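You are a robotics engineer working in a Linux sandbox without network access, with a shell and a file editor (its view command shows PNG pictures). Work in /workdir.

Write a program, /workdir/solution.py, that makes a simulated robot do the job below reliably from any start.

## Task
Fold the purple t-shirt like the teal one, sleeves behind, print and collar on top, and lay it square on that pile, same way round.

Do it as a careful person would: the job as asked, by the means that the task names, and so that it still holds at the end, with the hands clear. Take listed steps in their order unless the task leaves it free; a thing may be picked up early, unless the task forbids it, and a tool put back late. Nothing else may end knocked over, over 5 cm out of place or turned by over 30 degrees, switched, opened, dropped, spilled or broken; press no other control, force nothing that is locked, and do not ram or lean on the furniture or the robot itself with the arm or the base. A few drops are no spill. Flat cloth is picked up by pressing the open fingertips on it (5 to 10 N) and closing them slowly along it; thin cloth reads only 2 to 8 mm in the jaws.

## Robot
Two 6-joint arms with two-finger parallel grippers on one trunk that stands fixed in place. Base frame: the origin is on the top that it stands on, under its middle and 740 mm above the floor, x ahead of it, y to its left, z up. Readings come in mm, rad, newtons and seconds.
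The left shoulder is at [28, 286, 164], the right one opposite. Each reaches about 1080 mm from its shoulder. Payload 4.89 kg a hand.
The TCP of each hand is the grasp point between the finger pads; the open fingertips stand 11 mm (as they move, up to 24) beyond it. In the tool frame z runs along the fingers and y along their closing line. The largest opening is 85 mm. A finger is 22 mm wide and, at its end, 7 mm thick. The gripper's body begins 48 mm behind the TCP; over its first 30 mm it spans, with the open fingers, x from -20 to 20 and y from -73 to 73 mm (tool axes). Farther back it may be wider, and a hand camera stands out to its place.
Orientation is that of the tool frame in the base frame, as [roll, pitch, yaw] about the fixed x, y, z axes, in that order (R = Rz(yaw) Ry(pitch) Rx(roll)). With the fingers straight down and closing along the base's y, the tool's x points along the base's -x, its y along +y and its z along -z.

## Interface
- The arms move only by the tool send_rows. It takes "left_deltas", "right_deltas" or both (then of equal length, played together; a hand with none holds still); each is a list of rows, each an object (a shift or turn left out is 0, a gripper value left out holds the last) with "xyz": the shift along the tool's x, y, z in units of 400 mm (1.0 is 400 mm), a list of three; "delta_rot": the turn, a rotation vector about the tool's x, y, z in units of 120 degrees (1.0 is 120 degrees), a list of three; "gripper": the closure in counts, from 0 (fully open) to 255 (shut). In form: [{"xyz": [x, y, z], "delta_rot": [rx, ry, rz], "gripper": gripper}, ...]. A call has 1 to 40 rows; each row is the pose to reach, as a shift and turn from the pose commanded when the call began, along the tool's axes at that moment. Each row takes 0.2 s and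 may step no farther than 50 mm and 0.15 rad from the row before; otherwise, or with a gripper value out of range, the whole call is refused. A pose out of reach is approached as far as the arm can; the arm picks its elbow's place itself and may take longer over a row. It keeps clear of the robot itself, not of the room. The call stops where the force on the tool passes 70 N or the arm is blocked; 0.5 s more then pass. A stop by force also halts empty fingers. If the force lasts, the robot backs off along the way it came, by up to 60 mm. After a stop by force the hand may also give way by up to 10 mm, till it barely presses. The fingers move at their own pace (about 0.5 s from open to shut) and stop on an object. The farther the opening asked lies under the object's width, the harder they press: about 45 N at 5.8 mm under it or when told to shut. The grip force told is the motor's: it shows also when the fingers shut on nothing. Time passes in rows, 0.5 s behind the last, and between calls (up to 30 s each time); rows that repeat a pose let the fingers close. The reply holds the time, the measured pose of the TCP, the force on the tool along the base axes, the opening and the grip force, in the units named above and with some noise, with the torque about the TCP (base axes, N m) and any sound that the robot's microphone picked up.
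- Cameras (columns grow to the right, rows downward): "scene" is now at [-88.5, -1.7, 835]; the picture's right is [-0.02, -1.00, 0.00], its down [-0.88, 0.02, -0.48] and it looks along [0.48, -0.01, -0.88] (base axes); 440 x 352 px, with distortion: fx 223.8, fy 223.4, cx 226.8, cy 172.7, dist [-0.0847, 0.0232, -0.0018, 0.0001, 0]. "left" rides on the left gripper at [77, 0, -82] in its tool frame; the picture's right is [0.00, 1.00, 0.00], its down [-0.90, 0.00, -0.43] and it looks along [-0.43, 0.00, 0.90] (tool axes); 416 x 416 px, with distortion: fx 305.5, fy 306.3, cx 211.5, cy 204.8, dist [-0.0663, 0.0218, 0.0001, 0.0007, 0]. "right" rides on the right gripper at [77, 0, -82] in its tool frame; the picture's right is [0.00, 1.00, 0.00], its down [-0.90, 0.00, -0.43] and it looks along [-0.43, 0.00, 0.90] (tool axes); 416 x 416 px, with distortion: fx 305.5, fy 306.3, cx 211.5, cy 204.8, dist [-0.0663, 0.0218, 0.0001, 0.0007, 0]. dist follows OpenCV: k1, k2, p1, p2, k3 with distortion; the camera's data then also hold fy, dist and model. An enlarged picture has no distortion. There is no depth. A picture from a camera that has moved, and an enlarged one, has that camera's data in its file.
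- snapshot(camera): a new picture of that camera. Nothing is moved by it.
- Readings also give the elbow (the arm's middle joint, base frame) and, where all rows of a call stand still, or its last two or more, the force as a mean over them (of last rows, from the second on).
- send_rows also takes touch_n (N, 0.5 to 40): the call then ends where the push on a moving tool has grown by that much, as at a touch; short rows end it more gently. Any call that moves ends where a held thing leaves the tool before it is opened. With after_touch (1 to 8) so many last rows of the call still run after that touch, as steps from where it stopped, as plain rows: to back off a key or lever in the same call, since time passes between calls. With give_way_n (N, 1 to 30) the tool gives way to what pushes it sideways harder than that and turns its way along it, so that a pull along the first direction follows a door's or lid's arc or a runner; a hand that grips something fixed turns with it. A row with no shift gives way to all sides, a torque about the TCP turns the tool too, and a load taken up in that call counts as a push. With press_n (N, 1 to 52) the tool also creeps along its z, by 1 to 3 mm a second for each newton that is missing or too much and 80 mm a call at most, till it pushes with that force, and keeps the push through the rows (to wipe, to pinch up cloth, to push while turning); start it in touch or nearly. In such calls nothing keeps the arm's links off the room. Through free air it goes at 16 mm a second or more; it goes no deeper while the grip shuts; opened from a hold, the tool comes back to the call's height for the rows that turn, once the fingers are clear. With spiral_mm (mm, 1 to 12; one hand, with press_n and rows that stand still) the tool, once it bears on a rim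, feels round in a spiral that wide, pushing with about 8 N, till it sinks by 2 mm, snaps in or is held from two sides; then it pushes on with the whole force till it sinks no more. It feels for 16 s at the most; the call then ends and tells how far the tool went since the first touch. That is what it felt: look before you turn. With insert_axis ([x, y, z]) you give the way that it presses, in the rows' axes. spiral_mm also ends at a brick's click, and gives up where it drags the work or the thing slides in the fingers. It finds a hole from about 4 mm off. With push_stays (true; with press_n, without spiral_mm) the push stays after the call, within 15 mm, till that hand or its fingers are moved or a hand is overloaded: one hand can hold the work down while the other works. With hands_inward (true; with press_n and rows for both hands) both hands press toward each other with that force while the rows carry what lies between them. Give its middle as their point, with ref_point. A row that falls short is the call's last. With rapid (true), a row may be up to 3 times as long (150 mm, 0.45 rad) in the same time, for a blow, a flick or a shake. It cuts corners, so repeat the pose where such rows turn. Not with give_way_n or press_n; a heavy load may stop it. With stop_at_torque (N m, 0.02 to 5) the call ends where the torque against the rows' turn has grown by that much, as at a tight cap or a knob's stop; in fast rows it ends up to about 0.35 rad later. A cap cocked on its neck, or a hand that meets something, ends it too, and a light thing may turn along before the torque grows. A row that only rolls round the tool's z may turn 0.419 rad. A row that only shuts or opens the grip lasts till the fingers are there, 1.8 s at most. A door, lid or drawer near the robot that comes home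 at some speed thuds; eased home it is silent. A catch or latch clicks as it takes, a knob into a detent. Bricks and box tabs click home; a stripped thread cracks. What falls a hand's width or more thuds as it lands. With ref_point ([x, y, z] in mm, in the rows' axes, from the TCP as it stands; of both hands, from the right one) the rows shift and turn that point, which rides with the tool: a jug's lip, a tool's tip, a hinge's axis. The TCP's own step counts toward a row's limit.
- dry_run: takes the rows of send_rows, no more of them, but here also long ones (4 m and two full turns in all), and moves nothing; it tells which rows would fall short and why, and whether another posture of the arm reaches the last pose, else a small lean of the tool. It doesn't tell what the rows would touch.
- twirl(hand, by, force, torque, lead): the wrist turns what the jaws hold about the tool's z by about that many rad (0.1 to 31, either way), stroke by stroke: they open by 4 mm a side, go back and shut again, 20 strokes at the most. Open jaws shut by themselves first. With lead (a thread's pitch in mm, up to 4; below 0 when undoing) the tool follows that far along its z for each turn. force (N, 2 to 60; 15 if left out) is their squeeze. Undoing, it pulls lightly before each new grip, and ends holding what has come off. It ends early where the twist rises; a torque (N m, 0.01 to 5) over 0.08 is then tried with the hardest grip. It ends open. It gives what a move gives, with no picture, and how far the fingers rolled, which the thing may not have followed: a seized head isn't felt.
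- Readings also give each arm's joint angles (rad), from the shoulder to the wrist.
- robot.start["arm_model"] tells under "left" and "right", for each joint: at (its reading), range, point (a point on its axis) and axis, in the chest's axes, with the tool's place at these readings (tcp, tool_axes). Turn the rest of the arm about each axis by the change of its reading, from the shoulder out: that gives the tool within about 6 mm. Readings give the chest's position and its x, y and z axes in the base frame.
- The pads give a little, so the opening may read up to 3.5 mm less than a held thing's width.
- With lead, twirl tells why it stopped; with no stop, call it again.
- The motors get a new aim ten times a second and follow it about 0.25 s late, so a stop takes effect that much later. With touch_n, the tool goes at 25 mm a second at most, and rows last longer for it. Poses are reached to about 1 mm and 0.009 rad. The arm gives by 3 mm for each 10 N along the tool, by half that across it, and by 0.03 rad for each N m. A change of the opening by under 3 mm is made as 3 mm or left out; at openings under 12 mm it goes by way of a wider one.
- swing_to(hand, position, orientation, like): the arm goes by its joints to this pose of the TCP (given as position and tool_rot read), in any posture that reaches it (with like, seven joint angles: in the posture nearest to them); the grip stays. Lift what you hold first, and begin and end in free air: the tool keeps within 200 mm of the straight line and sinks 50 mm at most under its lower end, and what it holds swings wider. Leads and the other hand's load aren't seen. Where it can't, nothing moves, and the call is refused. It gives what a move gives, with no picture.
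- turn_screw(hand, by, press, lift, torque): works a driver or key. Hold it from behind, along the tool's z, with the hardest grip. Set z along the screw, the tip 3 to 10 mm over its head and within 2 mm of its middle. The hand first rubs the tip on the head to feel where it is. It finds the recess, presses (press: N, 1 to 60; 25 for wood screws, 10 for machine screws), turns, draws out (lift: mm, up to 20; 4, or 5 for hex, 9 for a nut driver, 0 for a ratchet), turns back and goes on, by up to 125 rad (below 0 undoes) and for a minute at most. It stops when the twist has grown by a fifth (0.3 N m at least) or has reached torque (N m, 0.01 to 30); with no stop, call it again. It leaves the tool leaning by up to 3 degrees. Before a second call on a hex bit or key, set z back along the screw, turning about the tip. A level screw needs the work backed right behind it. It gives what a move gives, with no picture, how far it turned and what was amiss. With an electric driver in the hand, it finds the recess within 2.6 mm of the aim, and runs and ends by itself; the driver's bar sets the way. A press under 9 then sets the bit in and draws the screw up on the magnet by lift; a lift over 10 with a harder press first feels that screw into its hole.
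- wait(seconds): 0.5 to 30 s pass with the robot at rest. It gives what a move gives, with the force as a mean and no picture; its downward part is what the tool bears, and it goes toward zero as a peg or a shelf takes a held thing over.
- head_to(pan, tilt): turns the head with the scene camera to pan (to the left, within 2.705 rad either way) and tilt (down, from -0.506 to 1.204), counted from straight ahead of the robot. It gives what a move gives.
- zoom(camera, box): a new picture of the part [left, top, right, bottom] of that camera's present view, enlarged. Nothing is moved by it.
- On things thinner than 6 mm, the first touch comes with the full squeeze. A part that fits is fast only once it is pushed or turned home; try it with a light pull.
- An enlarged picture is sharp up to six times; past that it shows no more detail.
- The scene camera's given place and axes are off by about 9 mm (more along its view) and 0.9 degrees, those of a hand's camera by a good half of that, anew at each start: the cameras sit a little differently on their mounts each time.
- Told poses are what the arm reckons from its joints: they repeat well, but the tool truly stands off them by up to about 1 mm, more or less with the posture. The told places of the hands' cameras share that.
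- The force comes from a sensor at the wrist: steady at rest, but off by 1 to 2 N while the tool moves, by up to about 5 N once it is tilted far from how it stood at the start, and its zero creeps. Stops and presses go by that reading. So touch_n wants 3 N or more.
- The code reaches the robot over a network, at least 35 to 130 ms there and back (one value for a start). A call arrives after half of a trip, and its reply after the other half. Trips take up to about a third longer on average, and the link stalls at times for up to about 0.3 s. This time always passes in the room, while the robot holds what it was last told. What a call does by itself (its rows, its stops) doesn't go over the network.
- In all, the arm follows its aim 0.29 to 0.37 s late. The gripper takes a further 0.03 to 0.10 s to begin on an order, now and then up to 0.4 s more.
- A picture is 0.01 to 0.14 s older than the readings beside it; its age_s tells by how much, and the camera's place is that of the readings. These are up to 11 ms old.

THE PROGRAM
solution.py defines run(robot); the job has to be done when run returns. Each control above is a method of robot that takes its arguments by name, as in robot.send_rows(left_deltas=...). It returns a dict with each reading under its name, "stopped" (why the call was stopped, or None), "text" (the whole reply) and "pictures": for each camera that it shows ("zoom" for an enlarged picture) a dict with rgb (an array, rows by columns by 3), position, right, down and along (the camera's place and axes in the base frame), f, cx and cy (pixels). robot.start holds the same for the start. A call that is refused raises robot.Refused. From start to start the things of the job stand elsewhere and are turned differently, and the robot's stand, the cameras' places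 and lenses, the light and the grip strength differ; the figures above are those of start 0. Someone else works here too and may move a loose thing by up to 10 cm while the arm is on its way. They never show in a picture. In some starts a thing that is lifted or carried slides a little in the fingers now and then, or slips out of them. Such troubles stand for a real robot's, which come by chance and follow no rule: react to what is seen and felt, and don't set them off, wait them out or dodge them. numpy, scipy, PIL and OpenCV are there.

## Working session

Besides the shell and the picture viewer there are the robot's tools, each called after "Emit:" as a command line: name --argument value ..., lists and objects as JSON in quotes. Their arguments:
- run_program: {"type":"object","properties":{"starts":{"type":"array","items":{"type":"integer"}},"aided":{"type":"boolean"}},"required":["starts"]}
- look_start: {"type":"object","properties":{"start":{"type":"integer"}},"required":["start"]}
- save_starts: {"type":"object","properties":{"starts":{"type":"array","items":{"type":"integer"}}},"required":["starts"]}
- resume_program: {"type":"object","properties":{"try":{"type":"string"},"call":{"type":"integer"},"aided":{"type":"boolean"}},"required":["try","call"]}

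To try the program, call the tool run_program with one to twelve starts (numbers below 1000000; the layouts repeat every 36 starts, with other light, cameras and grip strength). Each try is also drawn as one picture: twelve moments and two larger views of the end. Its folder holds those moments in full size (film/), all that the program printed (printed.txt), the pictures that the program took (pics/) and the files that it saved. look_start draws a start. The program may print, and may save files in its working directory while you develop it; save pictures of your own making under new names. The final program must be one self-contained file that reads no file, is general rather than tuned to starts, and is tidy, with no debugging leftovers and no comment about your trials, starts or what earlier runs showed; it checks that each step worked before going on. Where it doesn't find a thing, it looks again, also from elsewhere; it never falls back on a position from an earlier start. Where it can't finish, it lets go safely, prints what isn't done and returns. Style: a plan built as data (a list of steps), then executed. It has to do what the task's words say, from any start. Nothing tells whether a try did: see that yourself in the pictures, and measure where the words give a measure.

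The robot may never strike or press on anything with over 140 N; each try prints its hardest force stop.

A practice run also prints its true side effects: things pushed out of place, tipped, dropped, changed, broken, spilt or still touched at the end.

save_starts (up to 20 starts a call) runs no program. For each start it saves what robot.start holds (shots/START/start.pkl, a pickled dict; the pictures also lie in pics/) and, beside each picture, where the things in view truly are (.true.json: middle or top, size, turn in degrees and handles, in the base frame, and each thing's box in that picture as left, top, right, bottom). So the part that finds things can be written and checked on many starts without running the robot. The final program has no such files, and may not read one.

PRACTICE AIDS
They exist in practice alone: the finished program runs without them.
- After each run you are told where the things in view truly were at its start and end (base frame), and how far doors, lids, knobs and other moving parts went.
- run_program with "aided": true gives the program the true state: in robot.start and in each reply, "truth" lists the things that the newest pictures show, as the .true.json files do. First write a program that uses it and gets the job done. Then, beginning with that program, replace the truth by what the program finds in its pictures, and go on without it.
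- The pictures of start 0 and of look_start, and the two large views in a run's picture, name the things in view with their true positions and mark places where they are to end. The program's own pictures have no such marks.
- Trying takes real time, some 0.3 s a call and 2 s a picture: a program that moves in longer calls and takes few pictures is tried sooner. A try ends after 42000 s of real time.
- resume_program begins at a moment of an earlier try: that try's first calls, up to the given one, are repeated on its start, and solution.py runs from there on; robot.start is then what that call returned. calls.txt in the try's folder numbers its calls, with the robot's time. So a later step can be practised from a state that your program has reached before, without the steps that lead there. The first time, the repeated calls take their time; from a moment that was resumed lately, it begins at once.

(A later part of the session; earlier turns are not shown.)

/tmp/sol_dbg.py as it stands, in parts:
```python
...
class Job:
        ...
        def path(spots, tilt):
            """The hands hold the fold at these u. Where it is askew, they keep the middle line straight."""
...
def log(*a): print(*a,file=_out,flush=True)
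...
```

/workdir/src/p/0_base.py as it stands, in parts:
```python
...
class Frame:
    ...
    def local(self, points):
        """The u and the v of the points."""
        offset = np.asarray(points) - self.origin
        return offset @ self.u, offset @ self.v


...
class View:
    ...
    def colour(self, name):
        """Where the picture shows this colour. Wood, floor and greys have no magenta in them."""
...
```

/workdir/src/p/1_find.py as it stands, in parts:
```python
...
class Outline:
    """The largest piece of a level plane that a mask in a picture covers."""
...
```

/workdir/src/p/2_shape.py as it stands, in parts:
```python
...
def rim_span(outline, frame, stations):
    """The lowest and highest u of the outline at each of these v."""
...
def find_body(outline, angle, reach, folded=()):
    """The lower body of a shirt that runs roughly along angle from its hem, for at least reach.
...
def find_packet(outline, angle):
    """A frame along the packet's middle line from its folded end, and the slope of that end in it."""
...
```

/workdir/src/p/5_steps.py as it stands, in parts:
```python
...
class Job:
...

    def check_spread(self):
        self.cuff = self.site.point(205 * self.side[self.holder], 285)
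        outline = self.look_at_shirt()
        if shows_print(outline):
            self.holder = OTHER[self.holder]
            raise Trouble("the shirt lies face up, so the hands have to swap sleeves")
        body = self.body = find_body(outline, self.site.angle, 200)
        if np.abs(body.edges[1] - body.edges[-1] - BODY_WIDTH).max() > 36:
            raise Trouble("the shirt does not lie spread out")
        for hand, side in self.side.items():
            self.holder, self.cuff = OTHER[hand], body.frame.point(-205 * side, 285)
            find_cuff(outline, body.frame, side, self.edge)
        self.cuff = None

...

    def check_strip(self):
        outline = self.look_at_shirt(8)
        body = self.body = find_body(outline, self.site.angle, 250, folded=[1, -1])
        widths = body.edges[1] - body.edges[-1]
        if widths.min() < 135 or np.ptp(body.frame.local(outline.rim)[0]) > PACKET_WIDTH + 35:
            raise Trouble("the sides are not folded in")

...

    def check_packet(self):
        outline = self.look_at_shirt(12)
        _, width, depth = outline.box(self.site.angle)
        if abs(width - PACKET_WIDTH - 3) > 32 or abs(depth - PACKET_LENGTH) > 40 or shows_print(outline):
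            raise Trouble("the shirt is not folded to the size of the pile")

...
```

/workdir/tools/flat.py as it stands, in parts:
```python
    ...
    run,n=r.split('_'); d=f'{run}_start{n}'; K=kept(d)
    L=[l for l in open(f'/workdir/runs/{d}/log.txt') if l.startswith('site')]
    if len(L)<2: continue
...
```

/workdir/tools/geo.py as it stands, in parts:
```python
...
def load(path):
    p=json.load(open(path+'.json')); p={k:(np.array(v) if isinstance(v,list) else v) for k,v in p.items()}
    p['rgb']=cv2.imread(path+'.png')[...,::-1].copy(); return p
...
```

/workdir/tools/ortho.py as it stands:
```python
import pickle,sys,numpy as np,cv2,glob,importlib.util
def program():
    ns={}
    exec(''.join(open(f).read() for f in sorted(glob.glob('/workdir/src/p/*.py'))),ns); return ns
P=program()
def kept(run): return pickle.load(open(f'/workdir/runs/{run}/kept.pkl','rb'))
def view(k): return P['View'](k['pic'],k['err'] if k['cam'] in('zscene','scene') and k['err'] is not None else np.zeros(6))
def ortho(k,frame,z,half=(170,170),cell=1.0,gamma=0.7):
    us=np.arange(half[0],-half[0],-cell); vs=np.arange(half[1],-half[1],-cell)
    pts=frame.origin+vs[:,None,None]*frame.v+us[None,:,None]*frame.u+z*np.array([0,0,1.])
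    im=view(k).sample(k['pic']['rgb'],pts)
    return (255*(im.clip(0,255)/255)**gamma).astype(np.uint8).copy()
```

View /workdir/view/b.png

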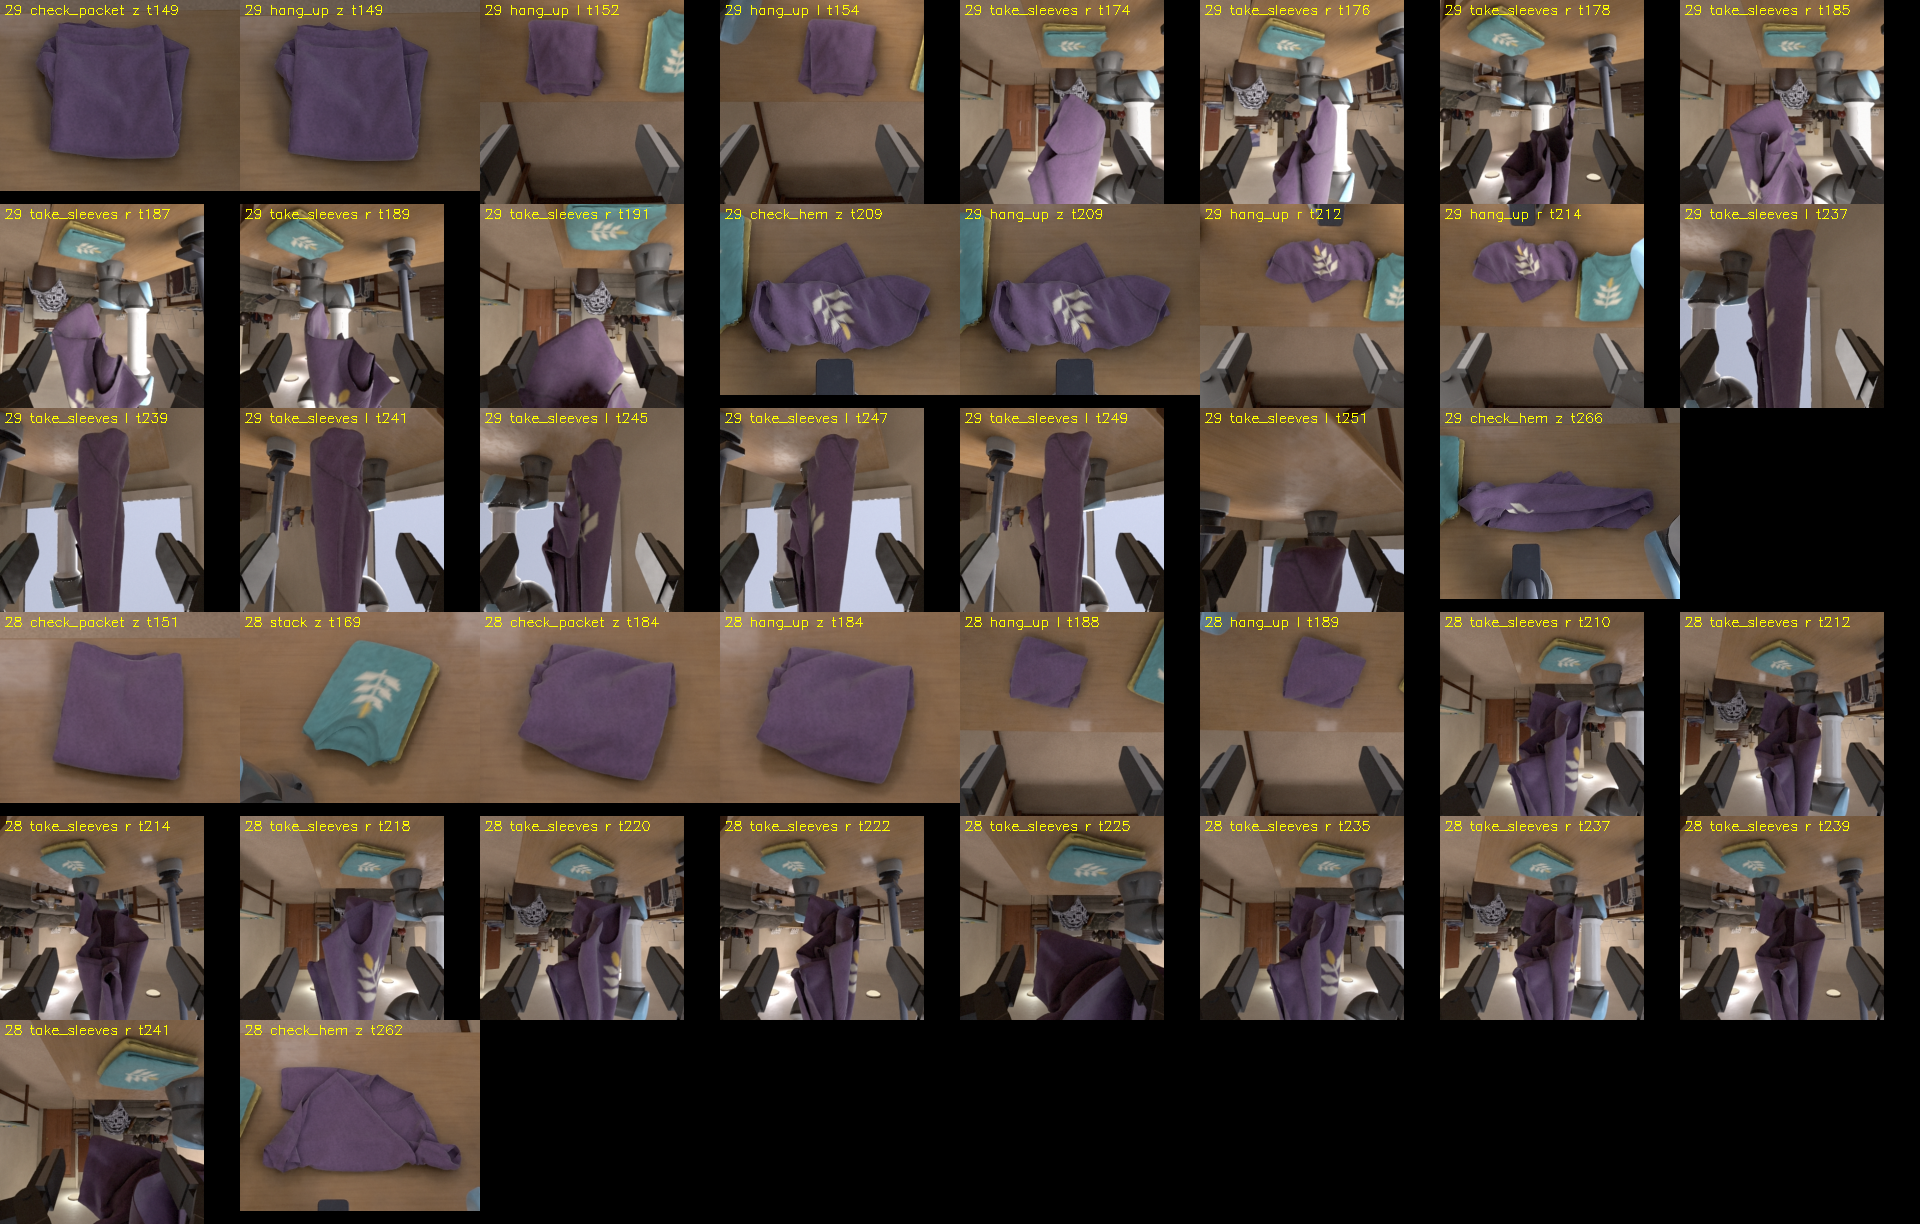

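```bash
cd /workdir; cat tools/hang.py; python3 - <<'E'
import pickle,numpy as np,re
for n in (2,7,12,13,15,29,21,35,16,33,28,6):
    K=pickle.load(open(f'/workdir/runs/025_start{n}/kept.pkl','rb'))
    L=[k for k in K if k['tag']=='take_sleeves']
    last=None
    for k in L:
        if last is None or k['t']-last>25:
            t=k['truth']; h='left' if k['cam']=='right' else 'right'
            print(n,k['t'],'holder',h,k['cmd'][h][0].round(),'own z',[round(q[2]) for q in t['own_corners']],'neck',round(t['neck'][2]),'low',t.get('bottom_z'), [ (a,b) for a,b in t.items() if a in('size',)])
        last=k['t']
print(t)
E
python3 tools/seq.py 025 7,13,21,33 60 10 190 20
```

```text
import sys; sys.path.insert(0,'/workdir/tools')
from ortho import *
globals().update({k:v for k,v in P.items() if not k.startswith('__')})
# hang.py RUN start: one line per look round (3 sights)
K=kept(f'{sys.argv[1]}_start{sys.argv[2]}'); lim=float(sys.argv[3]) if len(sys.argv)>3 else 1e9
row=[]
for k in K:
    if k['t']>lim: break
    if k['tag']=='take_sleeves' and k['cam'] in HANDS:
        H,r=k['cmd'][OTHER[k['cam']]]; me=k['cmd'][k['cam']][0]
        if me[2]<300 or me[2]>325: continue
        try: s=sight_hanging(view(k),H-350*UP,200,250)
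        except Trouble as e: print(e); continue
        row.append(s)
        if len(row)==3:
            t=k['truth']; d=[int(H[2]-c[2]) for c in t['own_corners']+[t['neck']]] if t else None
            print(int(k['t']),OTHER[k['cam']][0],'head',round(bearing(-r.apply([1,0,0])),1),d,'area',[int(s.print_area) for s in row],'h',[int(np.nan_to_num(H[2]-s.print_height)) for s in row],'tip',(triangulate(row)-H).round().astype(int)); row=[]
    elif k['tag']=='hang_up' and k['cam']=='zscene' and k is not None: row=[]; print('--',end='')
2 35.5 holder right [338. -60. 620.] own z [328, 166, 162, 580] neck 360 low None []
7 40.1 holder right [338. -60. 620.] own z [325, 174, 172, 574] neck 375 low None []
12 36.8 holder right [337. -61. 618.] own z [317, 160, 157, 594] neck 360 low None []
13 36.5 holder right [340. -60. 620.] own z [319, 164, 163, 593] neck 359 low None []
15 36.5 holder right [290. -60. 617.] own z [314, 160, 157, 590] neck 356 low None []
29 36.0 holder right [290. -60. 618.] own z [316, 159, 158, 570] neck 351 low None []
29 174.5 holder left [291.  59. 620.] own z [324, 446, 398, 249] neck 350 low None []
29 237.0 holder right [290. -60. 620.] own z [604, 352, 117, 259] neck 152 low None []
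21 40.9 holder left [371.  58. 618.] own z [299, 145, 148, 588] neck 357 low None []
35 36.3 holder right [370. -60. 620.] own z [324, 164, 160, 592] neck 354 low None []
16 39.5 holder right [369. -60. 620.] own z [327, 165, 164, 591] neck 357 low None []
33 36.7 holder right [370. -60. 620.] own z [324, 164, 162, 581] neck 354 low None []
28 31.2 holder right [371. -60. 620.] own z [318, 163, 159, 596] neck 360 low None []
28 210.4 holder left [371.  60. 620.] own z [556, 353, 192, 316] neck 240 low None []
6 37.6 holder right [370. -61. 620.] own z [314, 157, 154, 602] neck 357 low None []
{'name': 'purple t-shirt', 'centre': [381.0, -56.0, 359.0], 'corners': [[465.0, -50.0, 226.0], [316.0, -13.0, 219.0], [332.0, -120.0, 394.0], [473.0, -98.0, 272.0]], 'top_z': 616.0, 'own_corners': [[357.0, -124.0, 314.0], [410.0, -81.0, 157.0], [366.0, -11.0, 154.0], [317.0, -74.0, 602.0]], 'lies_open': 0.11, 'neck': [355.0, -114.0, 357.0]}
```

View /workdir/view/b.png

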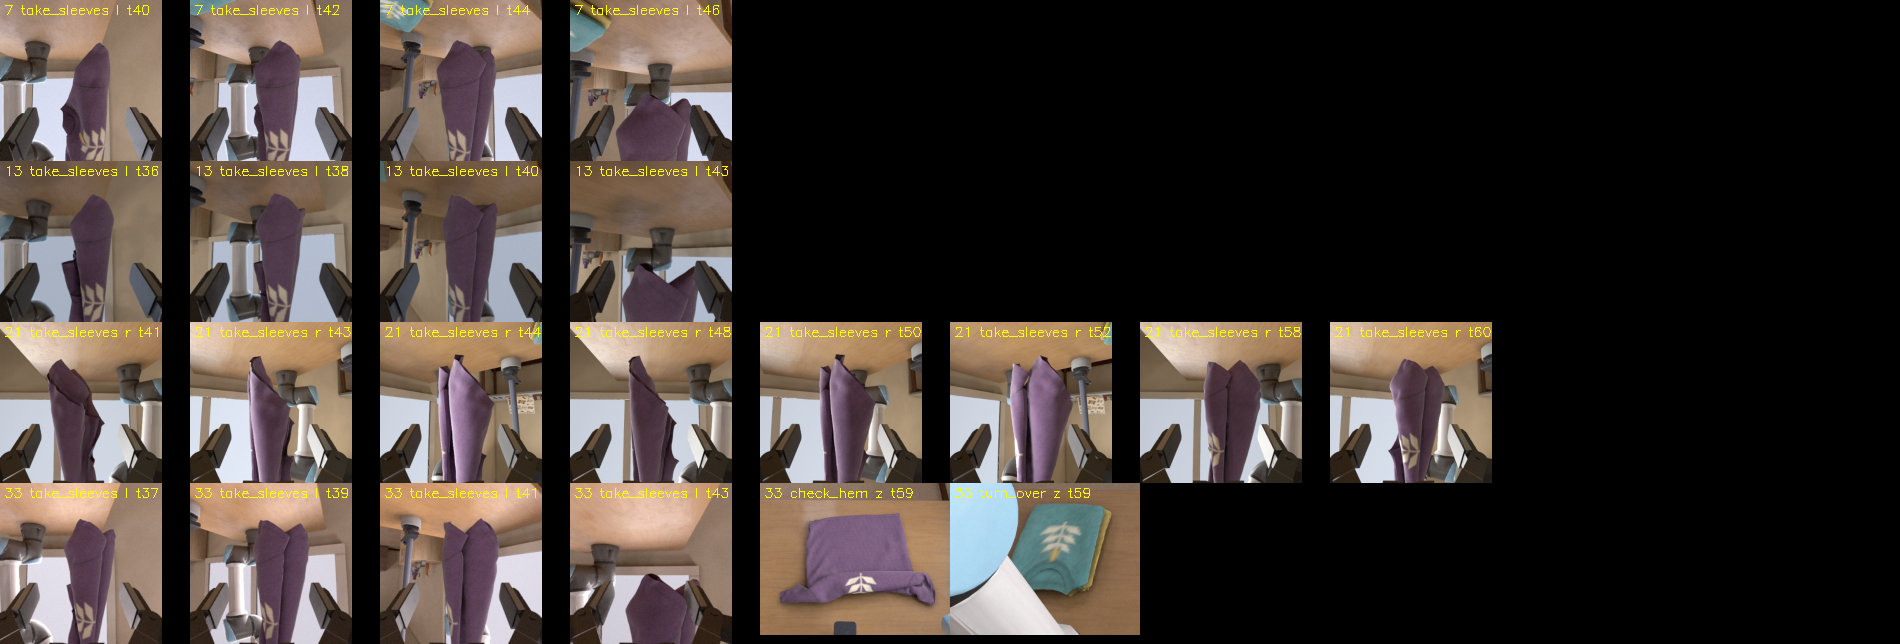

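```bash
cd /workdir; cat tools/ortho.py; cat > tools/bias.py <<'E'
import sys,glob; sys.path.insert(0,'/workdir/tools')
from ortho import *
globals().update({k:v for k,v in P.items() if not k.startswith('__')})
# bias.py RUN[,RUN]: neck offsets and widths along the way (first pass only)
for run in sys.argv[1].split(','):
  for d in sorted(glob.glob(f'/workdir/runs/{run}_start*')):
    name=d.split('/')[-1]; K=kept(name)
    S=[l.split() for l in open(d+'/log.txt') if l.startswith('site')]
    if len(S)<2: continue
    ang=float(S[1][-1]); edge=float(S[0][1]); out=f'{name[:3]}_{name[9:]:3s} e{edge:.0f} a{ang:5.2f}'
    def last(tag):
        L=[k for k in K if k['tag']==tag and k['cam']=='zscene']
        L=[k for k in L if k['t']==L[0]['t']]
        return L[-1] if L else None
    try:
        k=last('check_spread'); v=view(k); o=Outline(v,v.colour('purple'),5,'s'); b=find_body(o,ang,200); t=k['truth']
        loc=lambda f,p:np.round(f.local(np.array(p))).astype(int).tolist()
        out+=f" | spread neck{loc(b.frame,t['neck'])} w{(b.edges[1]-b.edges[-1]).mean():.0f} tips{[loc(b.frame,p) for p in t['own_corners'][2:]]}"
        k=last('check_strip'); v=view(k); o=Outline(v,v.colour('purple'),8,'s'); t=k['truth']
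        lo,hi=rim_span(o,b.frame,[30,130,230,300]); out+=f" | strip L{hi.round().astype(int).tolist()} R{lo.round().astype(int).tolist()} neck{loc(b.frame,t['neck'])}"
        k=last('check_packet'); v=view(k); o=Outline(v,v.colour('purple'),12,'s'); t=k['truth']; f,sl=find_packet(o,ang)
        lo,hi=rim_span(o,f,[30,100,165]); out+=f" | packet L{hi.round().astype(int).tolist()} R{lo.round().astype(int).tolist()} neck{loc(f,t['neck'])}"
    except Exception as e: out+=' '+repr(e)[:40]
    print(out.replace(', ',','))
E
python3 tools/bias.py 015,016,025
```

```text
import pickle,sys,numpy as np,cv2,glob,importlib.util
def program():
    ns={}
    exec(''.join(open(f).read() for f in sorted(glob.glob('/workdir/src/p/*.py'))),ns); return ns
P=program()
def kept(run): return pickle.load(open(f'/workdir/runs/{run}/kept.pkl','rb'))
def view(k): return P['View'](k['pic'],k['err'] if k['cam'] in('zscene','scene') and k['err'] is not None else np.zeros(6))
def ortho(k,frame,z,half=(170,170),cell=1.0,gamma=0.7):
    us=np.arange(half[0],-half[0],-cell); vs=np.arange(half[1],-half[1],-cell)
    pts=frame.origin+vs[:,None,None]*frame.v+us[None,:,None]*frame.u+z*np.array([0,0,1.])
    im=view(k).sample(k['pic']['rgb'],pts)
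    return (255*(im.clip(0,255)/255)**gamma).astype(np.uint8).copy()
015_0   e550 a-0.14 | spread neck[1,430] w307 tips[[190,315],[-231,340]] | strip L[78,90,98,99] R[-78,-83,-85,-85] neck[-2,425] | packet L[93,94,87] R[-94,-95,-93] neck[-5,188]
015_1   e548 a-0.21 | spread neck[-6,432] w313 tips[[220,353],[-194,344]] | strip L[81,85,90,91] R[-70,-77,-83,-86] neck[-2,429] | packet L[91,94,81] R[-89,-101,-75] neck[1,180]
015_14  e600 a 0.00 | spread neck[9,417] w315 tips[[227,330],[-134,340]] | strip L[83,89,88,85] R[-73,-77,-85,-92] neck[3,412] | packet L[90,91,80] R[-85,-95,-76] neck[10,171]
015_20  e600 a 0.00 | spread neck[19,416] w307 tips[[178,287],[-221,342]] | strip L[86,91,92,94] R[-76,-79,-80,-80] neck[12,410] | packet L[85,91,83] R[-87,-88,-90] neck[-1,182]
015_26  e500 a 0.00 | spread neck[18,427] w303 tips[[158,332],[-178,327]] | strip L[76,88,87,92] R[-75,-81,-84,-88] neck[15,424] | packet L[85,105,90] R[-89,-97,-80] neck[9,183]
015_3   e494 a-0.28 | spread neck[3,425] w311 tips[[208,343],[-196,350]] | strip L[79,89,92,95] R[-88,-90,-92,-91] neck[8,419] | packet L[94,97,91] R[-93,-96,-86] neck[11,191]
015_30  e496 a-0.14 | spread neck[3,431] w299 tips[[196,349],[-172,337]] | strip L[81,89,93,91] R[-64,-78,-82,-84] neck[2,425] | packet L[93,97,79] R[-88,-110,-78] neck[1,178]
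015_5   e546 a-0.21 | spread neck[3,430] w309 tips[[174,354],[-203,334]] | strip L[78,89,96,96] R[-76,-79,-84,-81] neck[3,424] | packet L[93,94,82] R[-93,-95,-80] neck[-2,185]
015_6   e500 a-0.28 | spread neck[10,424] w311 tips[[242,328],[-225,342]] | strip L[88,89,89,91] R[-75,-81,-90,-93] neck[6,415] | packet L[91,94,95] R[-93,-93,-89] neck[12,181]
015_9   e548 a-0.14 | spread neck[5,425] w310 tips[[206,348],[-234,341]] | strip L[77,82,86,89] R[-73,-78,-85,-86] neck[-2,420] | packet L[86,91,84] R[-88,-89,-85] neck[-3,182]
016_12  e446 a 0.00 | spread neck[16,213] w340 tips[[177,88],[-179,132]] TypeError("'NoneType' object is not subs
016_21  e652 a 2.93 | spread neck[-20,421] w300 tips[[139,322],[-157,318]] TypeError("'NoneType' object is not subs
016_26  e500 a 0.00 | spread neck[2,423] w308 tips[[184,348],[-227,346]] | strip L[81,84,82,85] R[-72,-84,-89,-90] neck[-1,417] | packet L[88,91,91] R[-90,-92,-91] neck[4,198]
016_29  e400 a 0.05 | spread neck[0,211] w346 tips[[184,102],[-177,139]] TypeError("'NoneType' object is not subs
016_30  e498 a-0.14 | spread neck[19,426] w308 tips[[203,319],[-223,351]] | strip L[82,85,84,81] R[-77,-84,-85,-84] neck[10,421] | packet L[85,85,83] R[-87,-85,-79] neck[10,181]
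016_5   e546 a-0.21 | spread neck[6,427] w313 tips[[177,301],[-155,366]] | strip L[87,98,98,94] R[-80,-81,-83,-81] neck[0,423] | packet L[91,90,86] R[-93,-88,-88] neck[1,193]
025_12  e446 a-0.14 | spread neck[0,398] w309 tips[[178,288],[-187,355]] | strip L[85,88,86,81] R[-86,-92,-93,-90] neck[4,391] | packet L[92,94,97] R[-91,-94,-100] neck[10,203]
025_13  e450 a-0.14 | spread neck[-5,385] w311 tips[[152,363],[-147,340]] | strip L[76,84,85,84] R[-90,-90,-89,-87] neck[-2,383] | packet L[89,88,97] R[-88,-90,-94] neck[-3,212]
025_15  e400 a-0.14 | spread neck[-6,321] w307 tips[[153,326],[-199,352]] | strip L[85,87,85,91] R[-79,-84,-86,-83] neck[3,323] | packet L[87,89,96] R[-87,-92,-102] neck[4,219]
025_16  e500 a 0.00 | spread neck[7,425] w312 tips[[202,350],[-203,360]] | strip L[82,92,94,94] R[-86,-88,-84,-82] neck[8,421] | packet L[90,90,86] R[-91,-89,-86] neck[2,211]
025_2   e448 a-0.14 | spread neck[-4,381] w318 tips[[152,361],[-205,351]] | strip L[83,86,86,82] R[-92,-93,-92,-91] neck[3,373] | packet L[93,86,99] R[-90,-93,-95] neck[6,201]
025_21  e652 a 2.93 | spread neck[-6,424] w298 tips[[175,286],[-187,317]] | strip L[93,90,82,77] R[-85,-89,-90,-94] neck[-8,420] | packet L[95,95,93] R[-96,-95,-93] neck[18,209]
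025_28  e496 a-0.14 | spread neck[6,423] w315 tips[[171,353],[-189,358]] | strip L[83,86,87,87] R[-93,-91,-91,-88] neck[3,421] | packet L[92,91,91] R[-89,-91,-90] neck[8,211]
025_29  e400 a-0.14 | spread neck[-9,326] w314 tips[[153,334],[-237,346]] | strip L[87,90,89,106] R[-83,-86,-87,-82] neck[-2,319] | packet L[90,100,110] R[-90,-100,-115] neck[-17,204]
025_33  e498 a 0.00 | spread neck[3,431] w310 tips[[195,357],[-239,344]] | strip L[80,86,87,87] R[-87,-88,-93,-94] neck[-7,428] | packet L[89,91,92] R[-91,-91,-91] neck[0,211]
025_35  e498 a-0.28 | spread neck[4,426] w314 tips[[161,330],[-230,331]] | strip L[83,83,80,74] R[-87,-90,-95,-95] neck[-3,418] | packet L[91,88,88] R[-91,-89,-86] neck[18,211]
025_6   e500 a-0.28 | spread neck[14,425] w309 tips[[211,342],[-218,351]] | strip L[100,90,90,92] R[-79,-87,-96,-99] neck[15,416] | packet L[92,94,106] R[-95,-100,-103] neck[14,201]
025_7   e448 a 0.00 | spread neck[31,356] w305 tips[[190,342],[-194,364]] | strip L[81,89,93,92] R[-93,-92,-84,-76] neck[29,358] | packet L[91,89,97] R[-93,-93,-99] neck[13,199]
```

```bash
cd /workdir; python3 tools/seq.py 025 21,7,35,13,2,12 400 7 270 55 s
```

```text
(no output)
```

View /workdir/view/b.png

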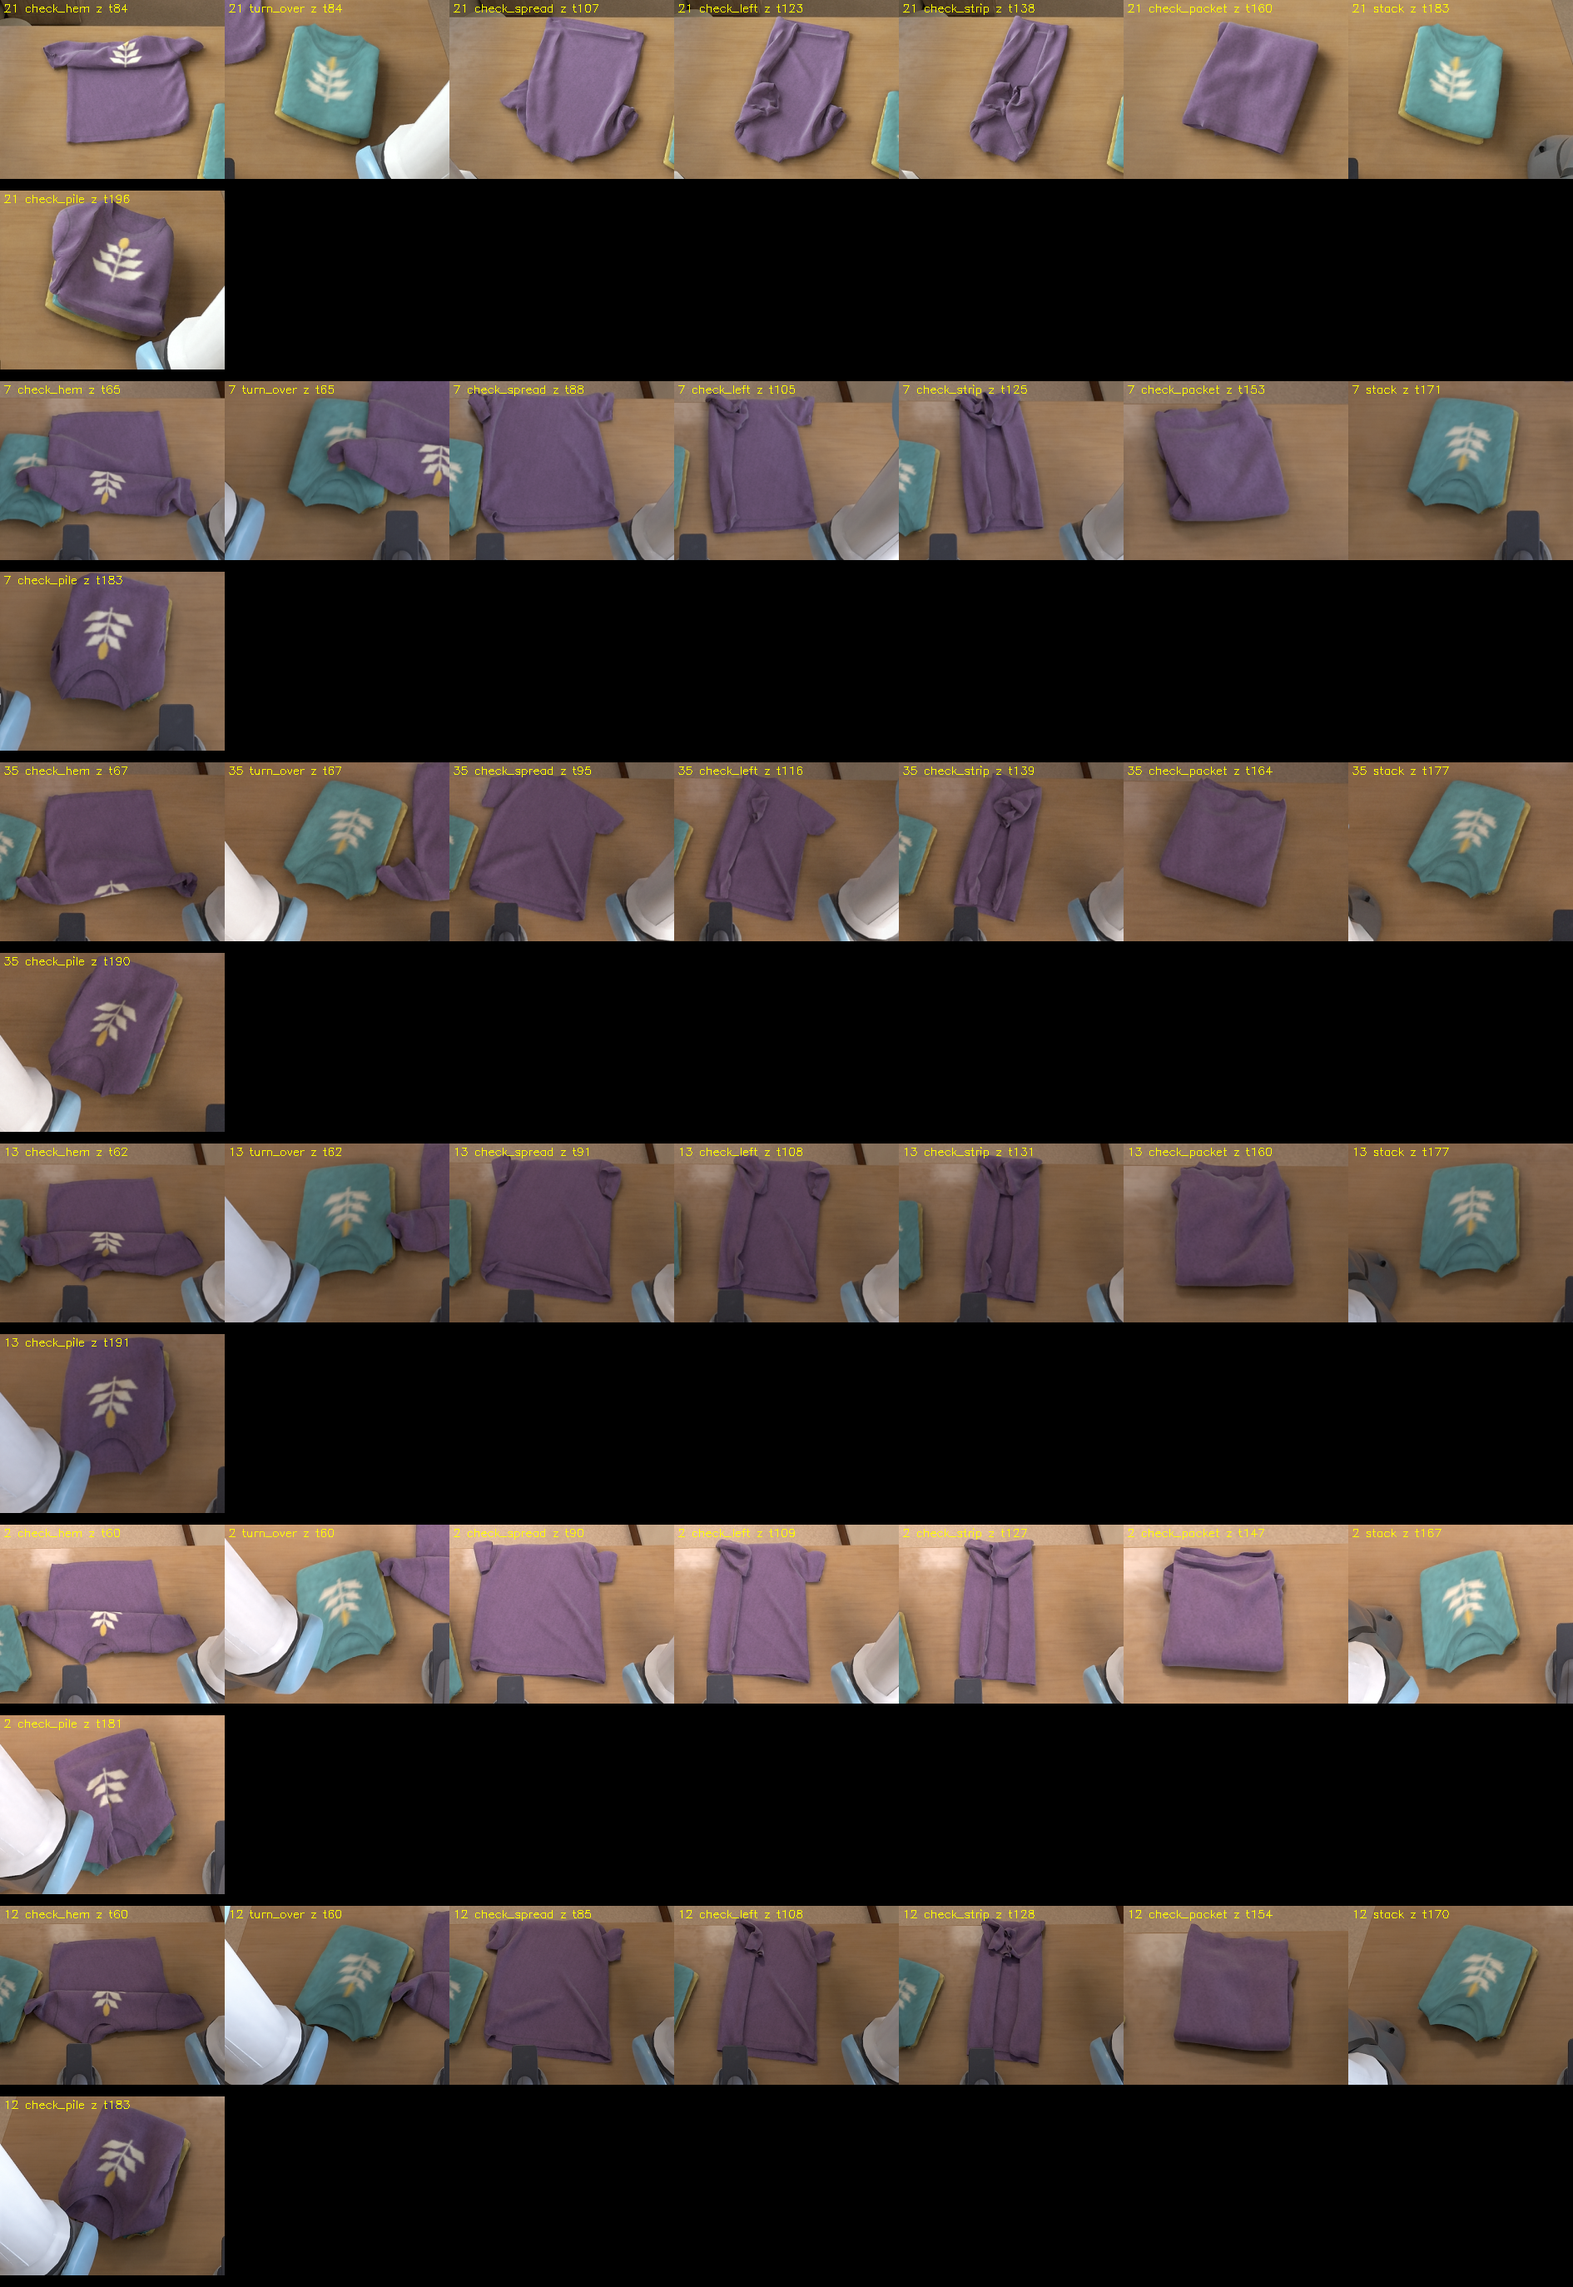

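```bash
cd /workdir; ls runs/025_start2/film runs/025_start21/film; grep -E '^stack|^check_pile' runs/025_start2/log.txt | cut -c1-140;  grep -E '^turn_over' runs/025_start21/log.txt | cut -c1-140; python3 - <<'E'
import cv2,numpy as np,glob
a=sorted(glob.glob('/workdir/runs/025_start2/film/*'))[-2:]+sorted(glob.glob('/workdir/runs/025_start21/film/*'))[6:8]
ims=[cv2.imread(f) for f in a]; print([i.shape for i in ims],a)
cv2.imwrite('/workdir/view/b.png',np.vstack([np.hstack([cv2.resize(i,(750,600)) for i in ims[k:k+2]]) for k in (0,2)]))
E
```

```text
runs/025_start2/film:
00_0s.png
01_7s.png
02_27s.png
03_41s.png
04_55s.png
05_74s.png
06_90s.png
07_109s.png
08_123s.png
09_141s.png
10_175s.png
11_188s.png

runs/025_start21/film:
00_0s.png
01_14s.png
02_30s.png
03_49s.png
04_64s.png
05_84s.png
06_98s.png
07_116s.png
08_131s.png
09_160s.png
10_180s.png
11_202s.png
stack send_rows 11  t 154.0 real 2048  l[238, -14, 78] w46.1 r[227, -145, 78] w46.1
stack send_rows 3  t 156.3 real 2073  l[239, -13, 37] w46.1 r[227, -145, 36] w46.1
stack send_rows 6 P t 164.2 real 2258  l[239, -14, 32] w7.7 r[227, -144, 32] w7.2
stack send_rows 9  t 166.7 real 2309  l[337, -19, 339] w7.2 r[330, -152, 342] w6.5
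stack send_rows 14  t 170.5 real 2383  l[-16, 224, 330] w6.7 r[26, 102, 333] w6.5
stack send_rows 20  t 175.2 real 2491  l[201, 307, 80] w6.5 r[246, 183, 80] w6.0
stack send_rows 4  t 176.9 real 2523  l[231, 317, 164] w28.3 r[276, 192, 164] w28.1
check_pile send_rows 12  t 180.9 real 2566  l[560, 171, 379] w28.3 r[560, -170, 381] w28.1
turn_over send_rows 9  t 87.6 real 1415  l[280, 184, 68] w36.0 r[309, -63, 69] w35.5
turn_over send_rows 3  t 90.0 real 1434  l[280, 184, 26] w36.5 r[310, -63, 27] w35.5
turn_over send_rows 6 P t 92.5 real 1499  l[281, 184, 27] w2.5 r[311, -63, 26] w3.5
turn_over send_rows 22  t 97.6 real 1595  l[100, 316, 466] w2.5 r[39, 75, 465] w3.5
turn_over send_rows 22  t 102.8 real 1669  l[605, 219, 32] w2.5 r[551, -34, 29] w3.5
turn_over send_rows 4  t 104.5 real 1690  l[605, 219, 116] w32.5 r[551, -34, 113] w32.5
[(400, 640, 3), (400, 640, 3), (400, 640, 3), (400, 640, 3)] ['/workdir/runs/025_start2/film/10_175s.png', '/workdir/runs/025_start2/film/11_188s.png', '/workdir/runs/025_start21/film/06_98s.png', '/workdir/runs/025_start21/film/07_116s.png']
```

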